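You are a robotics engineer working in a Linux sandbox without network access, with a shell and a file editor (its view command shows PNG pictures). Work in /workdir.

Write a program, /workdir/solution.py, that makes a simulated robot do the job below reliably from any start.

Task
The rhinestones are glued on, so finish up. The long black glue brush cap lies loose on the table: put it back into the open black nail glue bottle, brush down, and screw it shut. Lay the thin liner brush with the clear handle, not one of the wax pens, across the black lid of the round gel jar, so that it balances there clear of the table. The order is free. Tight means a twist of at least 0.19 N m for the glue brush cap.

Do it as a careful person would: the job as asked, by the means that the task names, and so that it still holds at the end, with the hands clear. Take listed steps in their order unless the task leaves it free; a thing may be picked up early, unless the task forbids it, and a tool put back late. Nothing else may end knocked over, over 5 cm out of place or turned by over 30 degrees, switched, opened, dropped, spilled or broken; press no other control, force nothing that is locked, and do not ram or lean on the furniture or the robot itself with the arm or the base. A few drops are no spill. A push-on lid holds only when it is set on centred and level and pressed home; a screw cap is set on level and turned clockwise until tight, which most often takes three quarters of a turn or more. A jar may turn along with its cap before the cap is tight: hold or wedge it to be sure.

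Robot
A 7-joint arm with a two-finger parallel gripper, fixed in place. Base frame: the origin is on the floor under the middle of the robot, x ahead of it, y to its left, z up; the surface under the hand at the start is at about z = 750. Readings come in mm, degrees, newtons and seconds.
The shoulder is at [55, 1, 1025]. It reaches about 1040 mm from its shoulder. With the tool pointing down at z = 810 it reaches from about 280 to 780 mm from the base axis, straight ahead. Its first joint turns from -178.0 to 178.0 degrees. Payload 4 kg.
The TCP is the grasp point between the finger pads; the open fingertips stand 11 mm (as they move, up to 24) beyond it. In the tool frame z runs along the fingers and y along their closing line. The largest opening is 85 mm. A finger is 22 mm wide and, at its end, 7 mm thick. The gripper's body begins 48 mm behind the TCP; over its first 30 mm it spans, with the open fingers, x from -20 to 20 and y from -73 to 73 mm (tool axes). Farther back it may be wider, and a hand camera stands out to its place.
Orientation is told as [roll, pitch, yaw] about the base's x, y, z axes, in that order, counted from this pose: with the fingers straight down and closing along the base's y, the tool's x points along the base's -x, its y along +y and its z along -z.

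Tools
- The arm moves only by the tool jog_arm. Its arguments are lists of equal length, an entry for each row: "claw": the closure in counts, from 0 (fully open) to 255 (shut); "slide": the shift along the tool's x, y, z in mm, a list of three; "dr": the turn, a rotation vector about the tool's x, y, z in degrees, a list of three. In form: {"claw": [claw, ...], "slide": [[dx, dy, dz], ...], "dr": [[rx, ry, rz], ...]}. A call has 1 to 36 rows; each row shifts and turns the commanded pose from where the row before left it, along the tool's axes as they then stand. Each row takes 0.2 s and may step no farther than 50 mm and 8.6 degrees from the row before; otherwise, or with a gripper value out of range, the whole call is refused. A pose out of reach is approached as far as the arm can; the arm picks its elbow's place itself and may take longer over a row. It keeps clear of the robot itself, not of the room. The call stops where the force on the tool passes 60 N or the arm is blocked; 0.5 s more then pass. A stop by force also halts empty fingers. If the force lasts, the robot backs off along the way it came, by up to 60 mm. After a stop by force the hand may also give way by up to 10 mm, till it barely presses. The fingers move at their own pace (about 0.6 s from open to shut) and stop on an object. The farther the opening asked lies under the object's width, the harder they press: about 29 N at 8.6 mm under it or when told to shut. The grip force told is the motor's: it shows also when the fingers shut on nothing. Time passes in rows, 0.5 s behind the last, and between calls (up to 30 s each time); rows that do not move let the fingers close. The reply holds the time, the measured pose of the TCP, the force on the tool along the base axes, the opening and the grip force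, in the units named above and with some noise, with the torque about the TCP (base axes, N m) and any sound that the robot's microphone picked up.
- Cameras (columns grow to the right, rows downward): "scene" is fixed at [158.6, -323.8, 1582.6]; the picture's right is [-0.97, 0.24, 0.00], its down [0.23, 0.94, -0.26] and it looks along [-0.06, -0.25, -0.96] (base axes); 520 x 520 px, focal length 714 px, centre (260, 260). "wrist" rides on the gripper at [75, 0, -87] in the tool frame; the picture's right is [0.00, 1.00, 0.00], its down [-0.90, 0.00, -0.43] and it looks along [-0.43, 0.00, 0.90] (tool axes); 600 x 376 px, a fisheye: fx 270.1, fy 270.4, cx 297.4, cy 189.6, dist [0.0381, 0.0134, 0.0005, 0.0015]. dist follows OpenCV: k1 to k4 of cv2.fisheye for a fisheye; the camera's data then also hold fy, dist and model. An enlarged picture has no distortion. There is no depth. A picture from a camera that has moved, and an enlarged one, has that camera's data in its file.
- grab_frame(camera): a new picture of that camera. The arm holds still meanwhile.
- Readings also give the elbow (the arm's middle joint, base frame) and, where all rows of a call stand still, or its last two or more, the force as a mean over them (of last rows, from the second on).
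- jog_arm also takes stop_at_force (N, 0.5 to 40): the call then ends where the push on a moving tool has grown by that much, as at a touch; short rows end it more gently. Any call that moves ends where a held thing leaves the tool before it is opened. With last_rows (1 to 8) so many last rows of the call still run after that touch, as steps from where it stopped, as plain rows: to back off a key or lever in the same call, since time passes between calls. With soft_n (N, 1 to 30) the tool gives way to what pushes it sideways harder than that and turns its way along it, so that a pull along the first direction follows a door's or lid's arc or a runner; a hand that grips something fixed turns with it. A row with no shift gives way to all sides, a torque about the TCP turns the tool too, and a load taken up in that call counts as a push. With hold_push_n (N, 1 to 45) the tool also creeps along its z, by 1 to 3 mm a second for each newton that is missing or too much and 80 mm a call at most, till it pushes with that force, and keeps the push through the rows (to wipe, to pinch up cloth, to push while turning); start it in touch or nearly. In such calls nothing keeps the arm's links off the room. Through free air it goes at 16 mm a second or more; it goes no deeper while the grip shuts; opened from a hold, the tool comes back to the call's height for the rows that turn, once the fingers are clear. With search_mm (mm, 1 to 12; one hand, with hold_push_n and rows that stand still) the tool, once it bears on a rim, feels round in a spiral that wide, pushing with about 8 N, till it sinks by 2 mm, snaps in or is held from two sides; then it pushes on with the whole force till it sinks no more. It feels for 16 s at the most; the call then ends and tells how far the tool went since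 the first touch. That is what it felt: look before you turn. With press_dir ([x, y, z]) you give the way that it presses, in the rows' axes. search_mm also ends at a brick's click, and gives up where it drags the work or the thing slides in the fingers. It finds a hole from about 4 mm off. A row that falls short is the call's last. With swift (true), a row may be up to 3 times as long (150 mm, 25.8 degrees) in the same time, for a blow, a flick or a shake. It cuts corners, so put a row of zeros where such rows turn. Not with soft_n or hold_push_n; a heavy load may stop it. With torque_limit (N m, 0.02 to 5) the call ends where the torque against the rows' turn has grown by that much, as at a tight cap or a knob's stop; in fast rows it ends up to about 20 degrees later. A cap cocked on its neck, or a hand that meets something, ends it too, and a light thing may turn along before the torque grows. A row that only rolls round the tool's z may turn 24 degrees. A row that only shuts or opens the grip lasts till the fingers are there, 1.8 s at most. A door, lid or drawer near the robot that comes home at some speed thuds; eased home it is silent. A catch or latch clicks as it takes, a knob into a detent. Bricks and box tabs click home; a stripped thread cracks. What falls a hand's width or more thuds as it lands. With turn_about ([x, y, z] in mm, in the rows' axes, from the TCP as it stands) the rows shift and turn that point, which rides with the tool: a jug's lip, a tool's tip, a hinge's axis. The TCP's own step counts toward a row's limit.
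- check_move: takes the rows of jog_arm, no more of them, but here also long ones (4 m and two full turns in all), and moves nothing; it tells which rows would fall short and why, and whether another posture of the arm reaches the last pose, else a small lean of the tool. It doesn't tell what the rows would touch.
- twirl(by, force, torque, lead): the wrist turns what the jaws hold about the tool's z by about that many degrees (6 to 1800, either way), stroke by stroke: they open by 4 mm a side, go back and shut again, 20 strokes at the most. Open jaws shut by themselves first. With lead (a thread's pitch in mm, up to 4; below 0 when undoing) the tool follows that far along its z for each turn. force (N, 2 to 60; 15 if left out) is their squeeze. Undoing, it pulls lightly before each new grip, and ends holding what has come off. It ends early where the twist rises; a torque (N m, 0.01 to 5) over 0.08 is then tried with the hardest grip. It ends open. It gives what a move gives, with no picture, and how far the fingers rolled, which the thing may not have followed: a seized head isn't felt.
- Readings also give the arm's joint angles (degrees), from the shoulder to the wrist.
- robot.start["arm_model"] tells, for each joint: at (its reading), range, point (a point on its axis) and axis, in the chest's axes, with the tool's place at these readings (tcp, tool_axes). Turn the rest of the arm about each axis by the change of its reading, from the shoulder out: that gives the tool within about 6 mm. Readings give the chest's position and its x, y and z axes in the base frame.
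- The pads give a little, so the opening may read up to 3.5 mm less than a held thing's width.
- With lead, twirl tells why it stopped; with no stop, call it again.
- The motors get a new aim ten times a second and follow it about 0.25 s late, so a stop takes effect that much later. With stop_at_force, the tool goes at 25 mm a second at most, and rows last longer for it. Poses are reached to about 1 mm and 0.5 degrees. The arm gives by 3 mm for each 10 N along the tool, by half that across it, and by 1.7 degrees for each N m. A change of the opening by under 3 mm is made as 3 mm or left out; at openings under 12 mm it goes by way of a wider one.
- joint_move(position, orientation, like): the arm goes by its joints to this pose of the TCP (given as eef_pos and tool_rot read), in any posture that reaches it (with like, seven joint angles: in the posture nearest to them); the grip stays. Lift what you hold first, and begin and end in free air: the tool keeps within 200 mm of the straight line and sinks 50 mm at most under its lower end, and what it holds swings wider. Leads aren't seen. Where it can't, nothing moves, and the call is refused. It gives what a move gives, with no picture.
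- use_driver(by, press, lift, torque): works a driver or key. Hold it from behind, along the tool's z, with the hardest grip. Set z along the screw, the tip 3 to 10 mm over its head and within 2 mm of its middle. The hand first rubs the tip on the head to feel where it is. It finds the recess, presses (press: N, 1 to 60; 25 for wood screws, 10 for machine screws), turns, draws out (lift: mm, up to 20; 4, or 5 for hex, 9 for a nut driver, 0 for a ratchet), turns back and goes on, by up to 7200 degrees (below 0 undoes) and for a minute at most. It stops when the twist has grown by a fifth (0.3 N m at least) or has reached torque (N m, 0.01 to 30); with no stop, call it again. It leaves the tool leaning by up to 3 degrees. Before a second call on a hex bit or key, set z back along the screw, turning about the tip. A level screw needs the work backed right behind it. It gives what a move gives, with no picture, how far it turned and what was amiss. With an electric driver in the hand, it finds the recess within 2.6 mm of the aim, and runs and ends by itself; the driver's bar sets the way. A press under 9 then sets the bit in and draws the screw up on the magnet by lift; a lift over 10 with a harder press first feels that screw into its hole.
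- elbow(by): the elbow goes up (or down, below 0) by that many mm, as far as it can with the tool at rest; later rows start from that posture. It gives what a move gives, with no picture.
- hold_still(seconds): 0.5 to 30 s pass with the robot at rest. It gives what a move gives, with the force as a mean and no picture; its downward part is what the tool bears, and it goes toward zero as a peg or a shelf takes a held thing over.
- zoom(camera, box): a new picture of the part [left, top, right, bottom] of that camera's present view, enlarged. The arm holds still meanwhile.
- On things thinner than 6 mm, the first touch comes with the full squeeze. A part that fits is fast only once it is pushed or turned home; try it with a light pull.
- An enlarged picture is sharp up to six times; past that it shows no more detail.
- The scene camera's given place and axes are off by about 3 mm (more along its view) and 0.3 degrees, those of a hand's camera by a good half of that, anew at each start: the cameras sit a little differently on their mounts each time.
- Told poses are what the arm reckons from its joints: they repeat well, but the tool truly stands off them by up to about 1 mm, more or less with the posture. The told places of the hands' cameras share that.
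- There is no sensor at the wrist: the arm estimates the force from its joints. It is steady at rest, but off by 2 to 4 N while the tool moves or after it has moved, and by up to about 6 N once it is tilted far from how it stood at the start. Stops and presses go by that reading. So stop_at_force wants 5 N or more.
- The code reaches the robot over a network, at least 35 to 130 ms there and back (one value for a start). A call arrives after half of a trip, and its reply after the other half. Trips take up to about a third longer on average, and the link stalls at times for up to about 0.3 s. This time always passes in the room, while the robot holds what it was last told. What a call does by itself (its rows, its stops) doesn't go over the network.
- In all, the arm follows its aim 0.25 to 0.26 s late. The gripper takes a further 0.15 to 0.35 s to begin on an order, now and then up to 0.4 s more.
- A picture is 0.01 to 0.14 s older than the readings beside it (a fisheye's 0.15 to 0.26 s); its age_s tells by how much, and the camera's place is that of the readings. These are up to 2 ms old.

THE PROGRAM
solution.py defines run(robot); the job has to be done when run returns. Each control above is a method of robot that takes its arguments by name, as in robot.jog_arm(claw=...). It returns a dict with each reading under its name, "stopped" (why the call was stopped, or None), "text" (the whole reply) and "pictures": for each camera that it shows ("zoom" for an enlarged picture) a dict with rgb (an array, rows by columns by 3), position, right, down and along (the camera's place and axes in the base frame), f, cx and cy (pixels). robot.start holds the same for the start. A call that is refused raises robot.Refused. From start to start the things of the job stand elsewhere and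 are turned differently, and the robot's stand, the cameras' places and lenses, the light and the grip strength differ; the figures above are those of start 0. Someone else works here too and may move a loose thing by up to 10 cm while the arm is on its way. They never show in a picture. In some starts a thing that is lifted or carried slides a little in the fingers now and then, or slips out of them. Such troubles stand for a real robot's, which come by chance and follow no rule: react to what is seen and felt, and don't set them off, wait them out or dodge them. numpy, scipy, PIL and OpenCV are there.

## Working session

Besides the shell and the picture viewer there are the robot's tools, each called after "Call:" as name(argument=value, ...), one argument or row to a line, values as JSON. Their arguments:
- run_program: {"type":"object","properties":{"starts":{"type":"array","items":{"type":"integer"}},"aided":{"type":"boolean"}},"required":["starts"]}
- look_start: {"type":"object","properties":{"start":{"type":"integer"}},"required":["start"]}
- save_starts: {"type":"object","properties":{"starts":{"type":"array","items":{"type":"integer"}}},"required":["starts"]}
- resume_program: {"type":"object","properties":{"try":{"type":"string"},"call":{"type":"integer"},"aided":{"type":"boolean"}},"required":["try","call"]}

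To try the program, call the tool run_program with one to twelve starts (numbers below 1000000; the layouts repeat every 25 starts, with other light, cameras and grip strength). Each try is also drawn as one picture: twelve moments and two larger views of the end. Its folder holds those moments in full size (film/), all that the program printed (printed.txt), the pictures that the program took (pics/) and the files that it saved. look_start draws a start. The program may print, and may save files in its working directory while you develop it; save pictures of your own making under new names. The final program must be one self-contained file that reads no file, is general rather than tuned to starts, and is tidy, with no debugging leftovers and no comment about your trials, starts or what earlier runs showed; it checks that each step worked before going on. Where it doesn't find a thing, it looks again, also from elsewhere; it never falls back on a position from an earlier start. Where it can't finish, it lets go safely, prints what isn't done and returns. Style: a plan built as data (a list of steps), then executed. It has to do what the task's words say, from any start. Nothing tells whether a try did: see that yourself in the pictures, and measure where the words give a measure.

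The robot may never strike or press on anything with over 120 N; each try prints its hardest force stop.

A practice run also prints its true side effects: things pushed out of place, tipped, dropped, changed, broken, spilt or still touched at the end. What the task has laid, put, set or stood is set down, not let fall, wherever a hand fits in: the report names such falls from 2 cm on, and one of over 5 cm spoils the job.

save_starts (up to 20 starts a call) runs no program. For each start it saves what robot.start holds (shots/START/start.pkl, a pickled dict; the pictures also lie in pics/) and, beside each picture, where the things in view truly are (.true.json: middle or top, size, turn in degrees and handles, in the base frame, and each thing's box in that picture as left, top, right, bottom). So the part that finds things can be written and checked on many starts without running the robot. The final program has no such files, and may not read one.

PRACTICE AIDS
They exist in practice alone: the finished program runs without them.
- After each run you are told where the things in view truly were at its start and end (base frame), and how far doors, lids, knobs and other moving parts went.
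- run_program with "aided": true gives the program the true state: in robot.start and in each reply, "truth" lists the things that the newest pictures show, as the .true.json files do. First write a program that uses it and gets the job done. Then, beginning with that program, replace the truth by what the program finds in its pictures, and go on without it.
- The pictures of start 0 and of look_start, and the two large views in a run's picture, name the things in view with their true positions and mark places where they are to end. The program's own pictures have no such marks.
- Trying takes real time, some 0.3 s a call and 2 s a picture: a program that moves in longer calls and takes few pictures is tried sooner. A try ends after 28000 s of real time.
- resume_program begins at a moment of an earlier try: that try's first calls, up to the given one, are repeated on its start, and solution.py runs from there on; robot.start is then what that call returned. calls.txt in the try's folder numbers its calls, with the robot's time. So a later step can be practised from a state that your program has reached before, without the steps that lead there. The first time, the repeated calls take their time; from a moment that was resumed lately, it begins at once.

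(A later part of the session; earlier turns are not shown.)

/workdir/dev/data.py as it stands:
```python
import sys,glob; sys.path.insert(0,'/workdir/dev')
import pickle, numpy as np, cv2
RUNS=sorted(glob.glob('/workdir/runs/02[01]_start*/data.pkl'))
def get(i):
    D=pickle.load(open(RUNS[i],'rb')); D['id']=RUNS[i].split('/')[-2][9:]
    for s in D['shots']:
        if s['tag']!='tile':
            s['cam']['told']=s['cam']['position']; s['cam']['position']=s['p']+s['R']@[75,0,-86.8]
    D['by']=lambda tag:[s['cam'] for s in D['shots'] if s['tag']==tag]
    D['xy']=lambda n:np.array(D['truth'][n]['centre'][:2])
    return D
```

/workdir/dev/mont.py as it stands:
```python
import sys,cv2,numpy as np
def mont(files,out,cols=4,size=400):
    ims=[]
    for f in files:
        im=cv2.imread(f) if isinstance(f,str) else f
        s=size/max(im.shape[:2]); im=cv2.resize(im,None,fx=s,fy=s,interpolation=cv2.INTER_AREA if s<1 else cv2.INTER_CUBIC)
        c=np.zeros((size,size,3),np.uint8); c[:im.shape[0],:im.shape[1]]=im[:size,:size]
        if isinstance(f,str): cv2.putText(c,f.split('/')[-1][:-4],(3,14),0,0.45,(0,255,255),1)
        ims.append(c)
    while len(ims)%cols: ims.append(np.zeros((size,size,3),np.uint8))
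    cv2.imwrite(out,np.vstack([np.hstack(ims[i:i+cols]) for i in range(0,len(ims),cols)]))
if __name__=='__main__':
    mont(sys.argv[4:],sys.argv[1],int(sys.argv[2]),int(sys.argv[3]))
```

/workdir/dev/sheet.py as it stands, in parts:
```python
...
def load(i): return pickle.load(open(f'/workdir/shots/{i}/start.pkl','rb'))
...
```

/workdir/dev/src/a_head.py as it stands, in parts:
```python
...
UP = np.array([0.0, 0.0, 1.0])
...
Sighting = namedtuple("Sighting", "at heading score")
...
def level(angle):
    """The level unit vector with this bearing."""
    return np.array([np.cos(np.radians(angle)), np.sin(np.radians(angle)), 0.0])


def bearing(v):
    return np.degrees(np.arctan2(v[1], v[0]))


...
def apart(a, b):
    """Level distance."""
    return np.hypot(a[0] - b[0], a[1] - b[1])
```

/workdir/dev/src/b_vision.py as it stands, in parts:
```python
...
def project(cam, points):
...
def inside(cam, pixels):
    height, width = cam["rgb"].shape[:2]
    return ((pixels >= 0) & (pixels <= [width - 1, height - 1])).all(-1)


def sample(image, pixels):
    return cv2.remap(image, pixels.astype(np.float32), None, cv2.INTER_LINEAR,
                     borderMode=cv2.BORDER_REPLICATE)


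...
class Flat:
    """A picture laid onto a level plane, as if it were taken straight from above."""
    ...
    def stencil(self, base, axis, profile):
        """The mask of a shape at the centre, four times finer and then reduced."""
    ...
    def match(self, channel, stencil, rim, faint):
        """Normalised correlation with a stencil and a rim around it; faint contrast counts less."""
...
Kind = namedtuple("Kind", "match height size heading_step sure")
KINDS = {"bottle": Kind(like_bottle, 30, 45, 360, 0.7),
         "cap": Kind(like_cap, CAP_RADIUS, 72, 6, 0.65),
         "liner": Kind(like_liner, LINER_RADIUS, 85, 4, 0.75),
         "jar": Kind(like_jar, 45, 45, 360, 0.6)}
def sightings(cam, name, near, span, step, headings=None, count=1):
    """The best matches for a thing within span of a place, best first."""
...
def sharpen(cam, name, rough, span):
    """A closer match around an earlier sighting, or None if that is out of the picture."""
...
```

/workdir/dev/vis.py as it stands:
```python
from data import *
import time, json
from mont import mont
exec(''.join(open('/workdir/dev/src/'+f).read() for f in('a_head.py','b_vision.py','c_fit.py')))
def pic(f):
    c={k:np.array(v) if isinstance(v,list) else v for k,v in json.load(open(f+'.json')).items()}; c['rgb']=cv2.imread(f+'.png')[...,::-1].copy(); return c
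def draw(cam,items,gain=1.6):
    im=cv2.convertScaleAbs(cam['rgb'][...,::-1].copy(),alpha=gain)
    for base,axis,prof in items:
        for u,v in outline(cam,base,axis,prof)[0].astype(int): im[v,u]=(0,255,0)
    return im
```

View /workdir/start0/pics/000_scene.png

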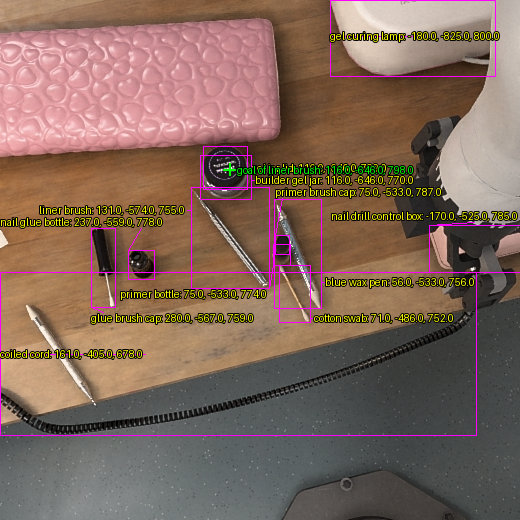

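View /workdir/runs/009_start0/pics/038_zoom.png

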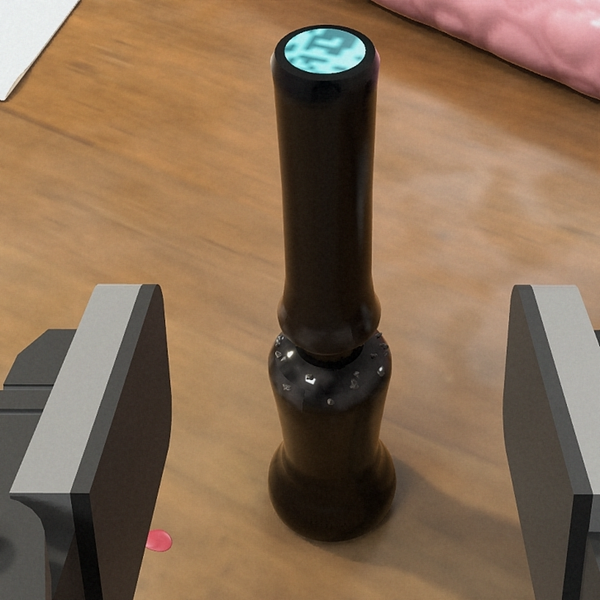

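```bash
cd /workdir; ls runs/008_start0/pics | head -50; python3 dev/mont.py dev/m.png 3 400 runs/008_start0/pics/015_zoom.png runs/008_start0/pics/029_zoom.png runs/008_start0/pics/014_wrist.png runs/006_start0/pics/007_zoom.png runs/006_start0/pics/014_zoom.png runs/009_start0/pics/043_zoom.png; cat runs/009_start0/calls.txt | cut -c1-150 | head -60
```

```text
000_scene.json
000_scene.png
000_wrist.json
000_wrist.png
014_wrist.json
014_wrist.png
015_zoom.json
015_zoom.png
016_zoom.json
016_zoom.png
018_zoom.json
018_zoom.png
021_zoom.json
021_zoom.png
023_zoom.json
023_zoom.png
025_zoom.json
025_zoom.png
027_zoom.json
027_zoom.png
028_wrist.json
028_wrist.png
029_zoom.json
029_zoom.png
032_zoom.json
032_zoom.png
035_wrist.json
035_wrist.png
036_zoom.json
036_zoom.png
040_wrist.json
040_wrist.png
041_zoom.json
041_zoom.png
1 1.4 s jog_arm
2 5.7 s jog_arm
3 7.5 s jog_arm
4 8.7 s jog_arm
5 10.1 s jog_arm
6 11.3 s jog_arm
7 12.8 s jog_arm
8 16.7 s jog_arm
9 17.8 s jog_arm
10 18.6 s jog_arm
11 18.9 s grab_frame
12 19.0 s zoom
13 19.3 s zoom
14 20.9 s jog_arm
15 21.1 s zoom
16 23.1 s jog_arm
17 23.2 s zoom
18 24.6 s jog_arm
19 25.4 s jog_arm
20 25.6 s zoom
21 28.0 s jog_arm
22 28.1 s zoom
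23 45.4 s jog_arm
24 45.5 s zoom
25 47.1 s jog_arm
26 47.2 s zoom
27 48.5 s jog_arm
28 50.3 s jog_arm
29 50.5 s grab_frame
30 50.6 s zoom
31 51.6 s jog_arm
32 56.6 s jog_arm
33 56.7 s grab_frame
34 56.8 s zoom
```

View /workdir/dev/m.png

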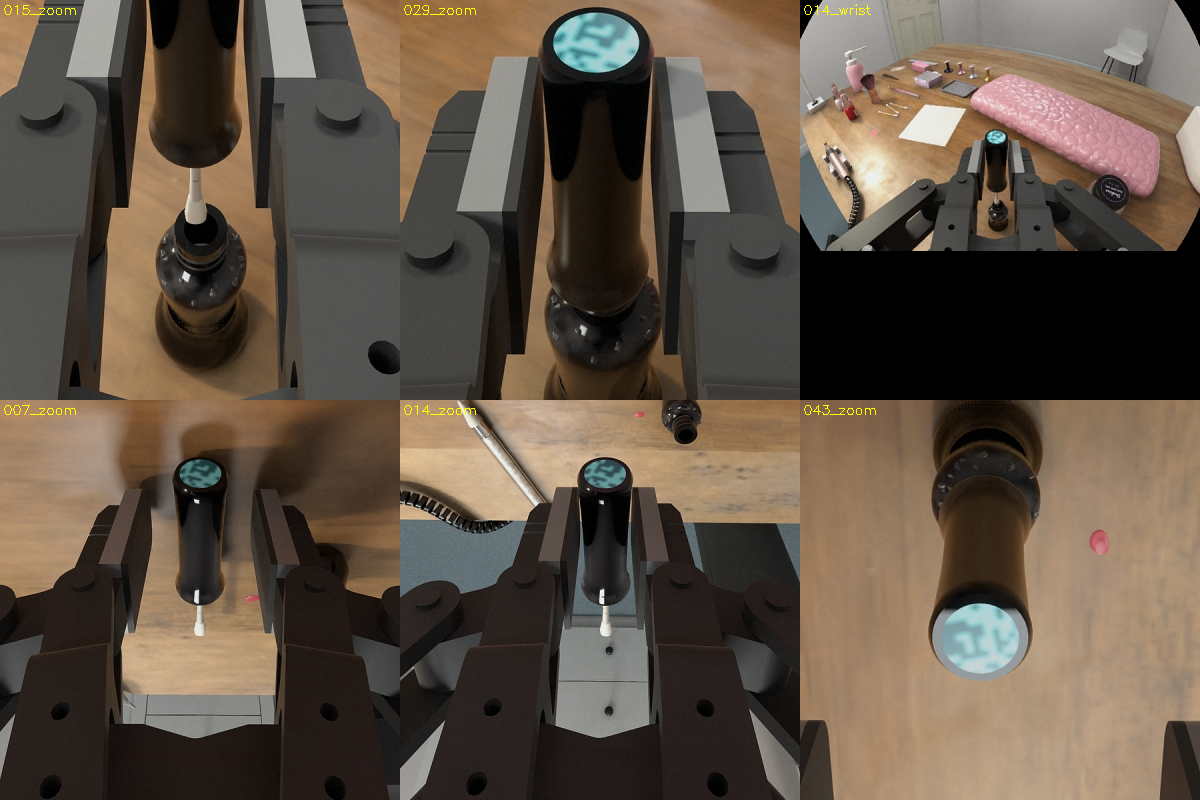

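```bash
cd /workdir/dev; cat > t5.py <<'EOF'
from vis import *
names={'bottle':'nail glue bottle','cap':'glue brush cap','liner':'liner brush','jar':'gel jar lid'}
for i in range(12):
    D=get(i); out=[]
    for k,n in names.items():
        if n not in D['truth']: continue
        t=D['truth'][n]; c=np.array(t['centre'],float)
        for cam in D['by'](k):
            s=sharpen(cam,k,Sighting(c,None,0),25)
            out.append(f"{k} {s.score:.2f} d{apart(s.at,c):.1f}" if s else k+' none')
    for k,n in (('liner','blue wax pen'),('liner','pearl wax pen'),('bottle','primer bottle'),('cap','primer bottle')):
        nn=[x for x in D['truth'] if x==n or (n.startswith('pearl') and 'pen' in x and 'blue' not in x)]
        if not nn: continue
        c=np.array(D['truth'][nn[0]]['centre'],float); best=0
        for cam in D['by']('liner')+D['by']('cap')+D['by']('wtile')+D['by']('tile'):
            if inside(cam,project(cam,c+np.array([[0,0,0],[35,0,0],[-35,0,0],[0,35,0],[0,-35,0]]))).all():
                s=sharpen(cam,k,Sighting(c,None,0),25); best=max(best,s.score)
        out.append(f"[{k}@{n[:6]} {best:.2f}]")
    print(D['id'],' '.join(out),flush=True)
print(D['truth'].keys()); print(D['truth']['glue brush cap'],D['truth']['liner brush'])
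EOF
time python3 t5.py
cat > t6.py <<'EOF'
from vis import *
for i in range(25):
    s=pickle.load(open(f'/workdir/shots/{i}/start.pkl','rb')); c=s['pictures']['scene']
    aim=c['position']+c['along']*(750-c['position'][2])/c['along'][2]
    T={t['name']:t for t in json.load(open(glob.glob(f'/workdir/shots/{i}/pics/*scene.true.json')[0]))} if 0 else None
    f=glob.glob(f'/workdir/shots/{i}/pics/*scene*true.json')[0]; J=json.load(open(f)); J=J if isinstance(J,list) else J.get('things',J)
    T={t['name']:t for t in J}
    pol=lambda p:(round(np.hypot(p[0]-60,p[1])),round(np.degrees(np.arctan2(p[1],p[0]-60))))
    print(i,'aim',pol(aim),'tcp',pol(s['eef_pos']),s['eef_pos'][2],[(n[:5],pol(T[n]['centre'])) for n in('nail glue bottle','glue brush cap','liner brush','gel jar lid') if n in T], np.round(s['joint angles']))
EOF
python3 t6.py
```

```text
40 bottle 0.91 d1.7 bottle 0.93 d1.3 cap 0.79 d18.5 liner 0.86 d1.2 jar 0.44 d1.8 [liner@blue w 0.74] [liner@pearl  0.71] [bottle@primer 0.62] [cap@primer 0.34]
41 bottle 0.90 d1.9 bottle 0.90 d1.4 cap 0.70 d20.0 liner 0.90 d1.3 jar 0.42 d1.8 [liner@blue w 0.79] [liner@pearl  0.74] [bottle@primer 0.62] [cap@primer 0.42]
42 bottle 0.92 d2.8 bottle 0.94 d1.0 cap 0.73 d18.6 liner 0.90 d2.6 jar 0.42 d3.3 [liner@blue w 0.73] [liner@pearl  0.72] [bottle@primer 0.62] [cap@primer 0.37]
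43 bottle 0.90 d2.8 bottle 0.91 d1.5 cap 0.79 d18.8 liner 0.92 d2.0 jar 0.49 d2.0 [liner@blue w 0.77] [liner@pearl  0.67] [bottle@primer 0.63] [cap@primer 0.33]
44 bottle 0.89 d2.8 bottle 0.90 d1.7 cap 0.75 d18.6 liner 0.85 d2.0 jar 0.53 d0.0 [liner@blue w 0.78] [liner@pearl  0.71] [bottle@primer 0.73] [cap@primer 0.43]
45 bottle 0.89 d1.0 bottle 0.92 d1.6 cap 0.78 d17.0 liner 0.89 d0.7 jar 0.44 d2.4 [liner@blue w 0.78] [liner@pearl  0.69] [bottle@primer 0.73] [cap@primer 0.37]
46 bottle 0.82 d0.6 bottle 0.90 d2.8 cap 0.80 d15.0 liner 0.91 d4.1 jar 0.43 d4.0 [liner@blue w 0.73] [liner@pearl  0.72] [bottle@primer 0.61] [cap@primer 0.41]
48 bottle 0.90 d1.7 bottle 0.91 d2.4 cap 0.80 d17.3 liner 0.92 d1.1 jar 0.44 d0.4 [liner@blue w 0.81] [liner@pearl  0.74] [bottle@primer 0.66] [cap@primer 0.43]
49 bottle 0.89 d3.2 bottle 0.90 d0.4 cap 0.75 d18.6 liner 0.90 d1.3 jar 0.52 d1.0 [liner@blue w 0.73] [liner@pearl  0.66] [bottle@primer 0.61] [cap@primer 0.38]
52 bottle 0.91 d0.4 bottle 0.90 d1.5 cap 0.76 d17.0 liner 0.87 d2.0 jar 0.49 d2.4 [liner@blue w 0.82] [liner@pearl  0.00] [bottle@primer 0.68] [cap@primer 0.43]
55 bottle 0.90 d2.3 bottle 0.90 d0.6 cap 0.80 d17.9 liner 0.92 d1.6 jar 0.44 d2.4 [liner@blue w 0.81] [liner@pearl  0.76] [bottle@primer 0.65] [cap@primer 0.41]
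57 bottle 0.88 d4.7 bottle 0.90 d2.6 cap 0.75 d20.4 liner 0.89 d2.6 jar 0.45 d1.9 [liner@blue w 0.82] [liner@pearl  0.00] [bottle@primer 0.58] [cap@primer 0.48]
dict_keys(['nail glue bottle', 'liner brush', 'gel jar lid', 'direction slider', 'speed dial', 'drill power switch', 'nail drill control box', 'primer brush cap', 'cotton swab', 'blue wax pen', 'nail drill control box cord', 'primer bottle', 'dust collector switch', 'gel curing lamp', 'builder gel jar', 'ninety second button', 'glue brush cap', 'pearl wax pen', 'paper towel', 'nail drill handpiece', 'quilted arm rest', 'handpiece cradle', 'large clear rhinestone', 'coiled cord', 'rhinestone tray', 'practice nail'])
{'name': 'glue brush cap', 'centre': [230.0, -567.0, 759.0], 'size': [18.0, 18.0, 95.0], 'yaw': 0.0, 'tilt': 90, 'foot_top_z': [750.0, 768.0]} {'name': 'liner brush', 'centre': [146.0, -597.0, 755.0], 'size': [154.0, 9.0, 9.0], 'yaw': 95.0, 'tilt': 0, 'foot_top_z': [750.0, 759.0]}
0 aim (545, -85) tcp (469, -102) 988.0 [('nail ', (586, -72)), ('glue ', (608, -69)), ('liner', (578, -83)), ('gel j', (648, -85))] [-102.   24.    0.   86.   -0.   69.  -77.]
1 aim (415, -47) tcp (402, -16) 1037.2 [('nail ', (659, -56)), ('glue ', (591, -32)), ('liner', (582, -46)), ('gel j', (654, -47))] [  12.   15.   37.   93.   -9.   75. -154.]
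2 aim (512, -90) tcp (473, -106) 1015.4 [('nail ', (588, -95)), ('glue ', (580, -78)), ('liner', (499, -88)), ('gel j', (647, -94))] [-106.   24.    0.   82.    0.   74.  -74.]
3 aim (472, -90) tcp (455, -90) 1066.2 [('nail ', (614, -77)), ('glue ', (544, -72)), ('liner', (524, -88)), ('gel j', (596, -89))] [-75.  20.  22.  79.  -7.  82. -84.]
4 aim (408, -28) tcp (490, -28) 1016.6 [('nail ', (470, -55)), ('glue ', (558, -25)), ('liner', (533, -41)), ('gel j', (604, -43))] [  -6.   28.   36.   79.  -17.   78. -137.]
5 aim (577, -47) tcp (425, -58) 1030.5 [('nail ', (680, -29)), ('liner', (597, -52)), ('gel j', (657, -39))] [ -57.   17.    1.   89.   -0.   74. -122.]
6 aim (309, -61) tcp (484, 0) 1011.5 [('nail ', (521, -63)), ('glue ', (495, -29)), ('liner', (455, -40)), ('gel j', (554, -48))] [-30.  35. -53.  79.  27.  80. 157.]
7 aim (467, -99) tcp (409, -127) 1057.7 [('nail ', (646, -78)), ('liner', (603, -82)), ('gel j', (646, -89))] [-127.   14.   -0.   88.    0.   78.  -53.]
8 aim (526, -65) tcp (429, -62) 1048.8 [('nail ', (710, -66)), ('glue ', (608, -69)), ('liner', (578, -83)), ('gel j', (648, -85))] [ -62.   17.    0.   86.    0.   77. -118.]
9 aim (443, -45) tcp (409, -7) 1062.9 [('nail ', (494, -44)), ('glue ', (543, -30)), ('liner', (631, -59)), ('gel j', (604, -48))] [121. -42.  83.  89.  42.  95. 145.]
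10 aim (484, -84) tcp (488, -114) 1002.0 [('nail ', (505, -83)), ('liner', (623, -74)), ('gel j', (648, -85))] [-114.   26.    0.   80.    0.   73.  -66.]
11 aim (581, -87) tcp (455, -89) 1003.9 [('nail ', (622, -68)), ('glue ', (592, -73)), ('liner', (508, -83)), ('gel j', (646, -89))] [-89.  22.   0.  87.  -0.  71. -90.]
12 aim (445, -95) tcp (387, -105) 1074.4 [('nail ', (539, -81)), ('glue ', (580, -78)), ('liner', (575, -93)), ('gel j', (647, -94))] [-105.   11.    1.   89.   -0.   80.  -74.]
13 aim (490, -75) tcp (449, -92) 1001.3 [('nail ', (659, -65)), ('glue ', (562, -67)), ('liner', (529, -82)), ('gel j', (599, -85))] [-92.  21.   0.  88.  -0.  70. -88.]
14 aim (510, -84) tcp (451, -82) 1075.8 [('nail ', (557, -76)), ('glue ', (640, -75)), ('liner', (720, -74)), ('gel j', (696, -90))] [-68.  20.  21.  78.  -7.  84. -92.]
15 aim (338, -41) tcp (409, -83) 1091.6 [('nail ', (479, -57)), ('liner', (507, -35)), ('gel j', (604, -43))] [-83.  13.   0.  83.   0.  84. -97.]
16 aim (421, -75) tcp (409, -57) 1061.4 [('nail ', (598, -95)), ('glue ', (608, -69)), ('liner', (578, -83)), ('gel j', (648, -85))] [ -57.   14.    0.   88.   -0.   78. -123.]
17 aim (347, -82) tcp (434, -68) 1020.1 [('nail ', (540, -55)), ('glue ', (544, -72)), ('liner', (524, -88)), ('gel j', (596, -89))] [ -68.   19.    1.   89.   -0.   73. -111.]
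18 aim (433, -46) tcp (457, -48) 1022.2 [('nail ', (584, -22)), ('glue ', (558, -25)), ('liner', (553, -55)), ('gel j', (604, -43))] [ -47.   22.    2.   84.   -1.   74. -132.]
19 aim (463, -94) tcp (463, -97) 993.8 [('nail ', (659, -78)), ('glue ', (580, -78)), ('liner', (580, -88)), ('gel j', (647, -94))] [-96.  23.   2.  86.  -1.  70. -82.]
20 aim (512, -57) tcp (436, -70) 1081.7 [('nail ', (648, -56)), ('glue ', (608, -69)), ('liner', (524, -72)), ('gel j', (648, -85))] [ -54.   17.   23.   80.   -7.   84. -103.]
21 aim (443, -70) tcp (429, -62) 1087.5 [('nail ', (628, -78)), ('glue ', (592, -73)), ('liner', (574, -88)), ('gel j', (646, -89))] [ -54.   16.   12.   80.   -3.   84. -114.]
22 aim (430, -89) tcp (447, -81) 1062.8 [('nail ', (619, -70)), ('glue ', (531, -77)), ('liner', (488, -88)), ('gel j', (598, -94))] [-80.  19.   1.  80.  -0.  81. -99.]
23 aim (430, -34) tcp (428, -61) 1070.1 [('nail ', (571, -27)), ('liner', (607, -52)), ('gel j', (657, -39))] [ -61.   16.    0.   83.    0.   81. -119.]
24 aim (466, -75) tcp (436, -70) 1085.9 [('nail ', (655, -68)), ('glue ', (592, -73)), ('liner', (574, -88)), ('gel j', (646, -89))] [ -54.   17.   22.   80.   -6.   84. -104.]
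real	2m13.616s
user	2m14.186s
sys	0m0.899s
```

```bash
cd /workdir/dev; cat > t7.py <<'EOF'
from vis import *
rows=[]
for i in (0,3,7,10,11):
    D=get(i)
    for n in ('liner brush','blue wax pen','pearl wax pen'):
        if n not in D['truth']: continue
        c=np.array(D['truth'][n]['centre'],float); best=None
        for cam in D['by']('liner')+D['by']('cap')+D['by']('wtile')+D['by']('tile'):
            h=level(D['truth'][n]['yaw'])
            if inside(cam,project(cam,c+np.array([[0,0,0],h*70,-h*70]))).all():
                res=cam['f']/np.linalg.norm(cam['position']-c)
                if best is None or res>best[0]: best=(res,cam)
        if best is None: continue
        cam=best[1]; s=sharpen(cam,'liner',Sighting(c,None,0),25)
        v,u=np.mgrid[-12:12:0.25,-110:110:0.25]
        P=s.at+u[...,None]*s.heading+v[...,None]*np.cross(UP,s.heading)
        im=sample(cam['rgb'],project(cam,P))[...,::-1].copy(); cv2.putText(im,f"{n} {s.score:.2f} {best[0]:.1f} {D['truth'][n]['size']}",(2,12),0,0.4,(0,255,255))
        rows.append(im)
cv2.imwrite('m.png',np.vstack(rows))
EOF
python3 t7.py
```

```text
(no output)
```

View /workdir/dev/m.png

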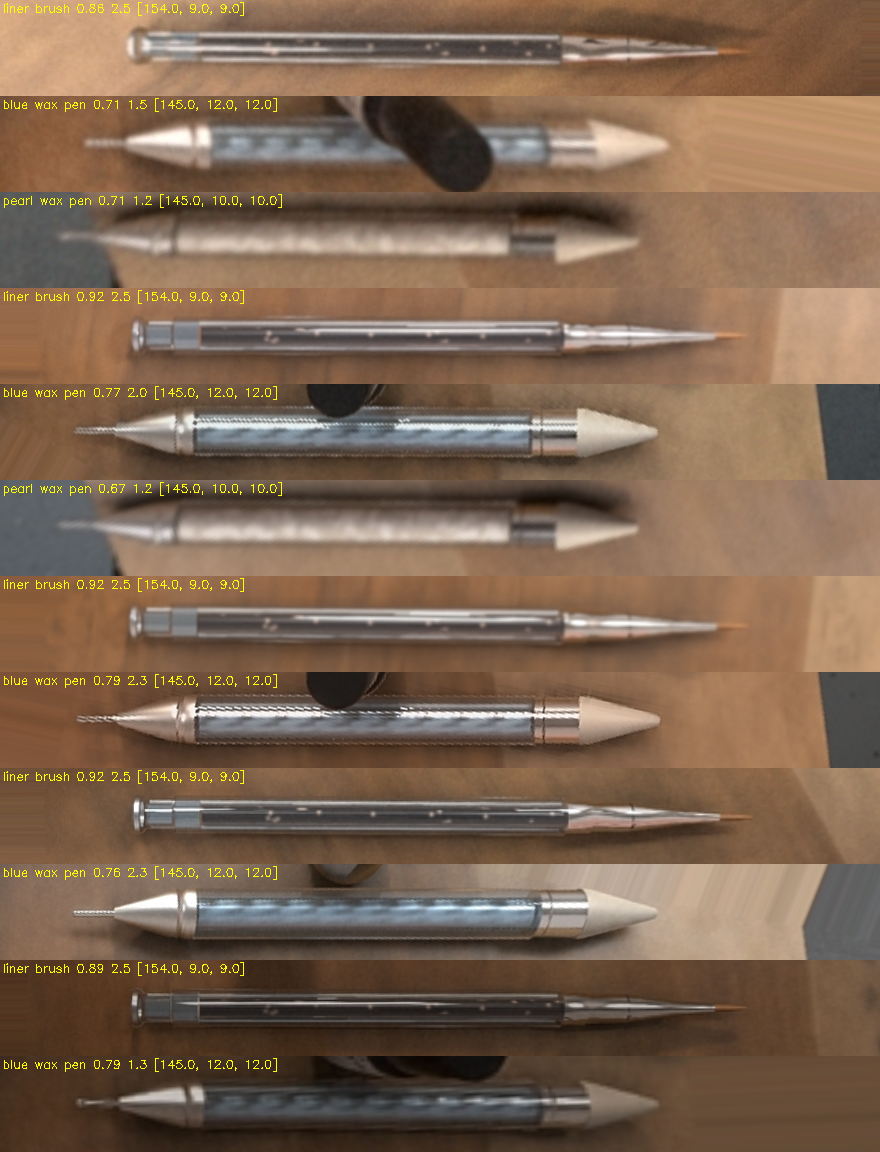

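```bash
cd /workdir/dev; cat > t8.py <<'EOF'
from vis import *
PEN=[(-61,1),(-48,5.2),(54,5.6),(72,1)]
KINDS['pen']=Kind(lambda f,h:f.match(-f.yellow,f.stencil(f.centre,h,PEN),4,0.02),5.5,85,4,0)
ims=[]
for i in range(12):
    D=get(i); out=[]
    for n in ('liner brush','blue wax pen','pearl wax pen'):
        if n not in D['truth']: continue
        c=np.array(D['truth'][n]['centre'],float); best=None
        for cam in D['by']('liner')+D['by']('cap')+D['by']('wtile')+D['by']('tile'):
            h=level(D['truth'][n]['yaw'])
            if inside(cam,project(cam,c+np.array([[0,0,0],h*70,-h*70]))).all():
                res=cam['f']/np.linalg.norm(cam['position']-c)
                if best is None or res>best[0]: best=(res,cam)
        if best is None: continue
        cam=best[1]; s=sharpen(cam,'liner',Sighting(c,None,0),25)
        p=sightings(cam,'pen',s.at,20,0.6,bearing(s.heading)+np.array([-1,0,1,179,180,181]))[0]
        out.append(f"{n[:5]} {s.score:.2f}/{p.score:.2f}")
    cam=D['by']('jar')[0]; c=np.array(D['truth']['gel jar lid']['centre'],float); s=sharpen(cam,'jar',Sighting(c,None,0),25)
    f=Flat(cam,s.at,36,0.25); r=np.linalg.norm(f.points-f.centre,axis=-1)
    prof=[f.light[(r>=a)&(r<a+0.25)].mean() for a in np.arange(14,20,0.25)]
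    ims.append(sample(cam['rgb'],project(cam,f.points))[...,::-1])
    print(D['id'],' '.join(out),'ring',14.125+0.25*np.argmax(prof),flush=True)
cv2.imwrite('m.png',np.vstack([np.hstack(ims[k:k+4]) for k in (0,4,8)]))
EOF
time python3 t8.py
```

```text
40 liner 0.86/0.74 blue  0.71/0.79 pearl 0.71/0.61 ring 17.125
41 liner 0.90/0.81 blue  0.79/0.84 pearl 0.71/0.59 ring 17.125
42 liner 0.90/0.80 blue  0.73/0.80 pearl 0.72/0.62 ring 17.125
43 liner 0.92/0.77 blue  0.77/0.83 pearl 0.67/0.55 ring 17.125
44 liner 0.85/0.75 blue  0.78/0.84 pearl 0.65/0.60 ring 17.375
45 liner 0.89/0.76 blue  0.73/0.80 pearl 0.69/0.62 ring 17.125
46 liner 0.91/0.78 blue  0.73/0.79 pearl 0.72/0.61 ring 17.125
48 liner 0.92/0.79 blue  0.79/0.84 ring 17.375
49 liner 0.90/0.77 blue  0.73/0.79 pearl 0.66/0.56 ring 17.375
52 liner 0.87/0.77 blue  0.79/0.82 ring 17.375
55 liner 0.92/0.78 blue  0.76/0.72 ring 17.125
57 liner 0.89/0.75 blue  0.79/0.83 ring 17.125
real	0m38.938s
user	0m39.048s
sys	0m0.356s
```

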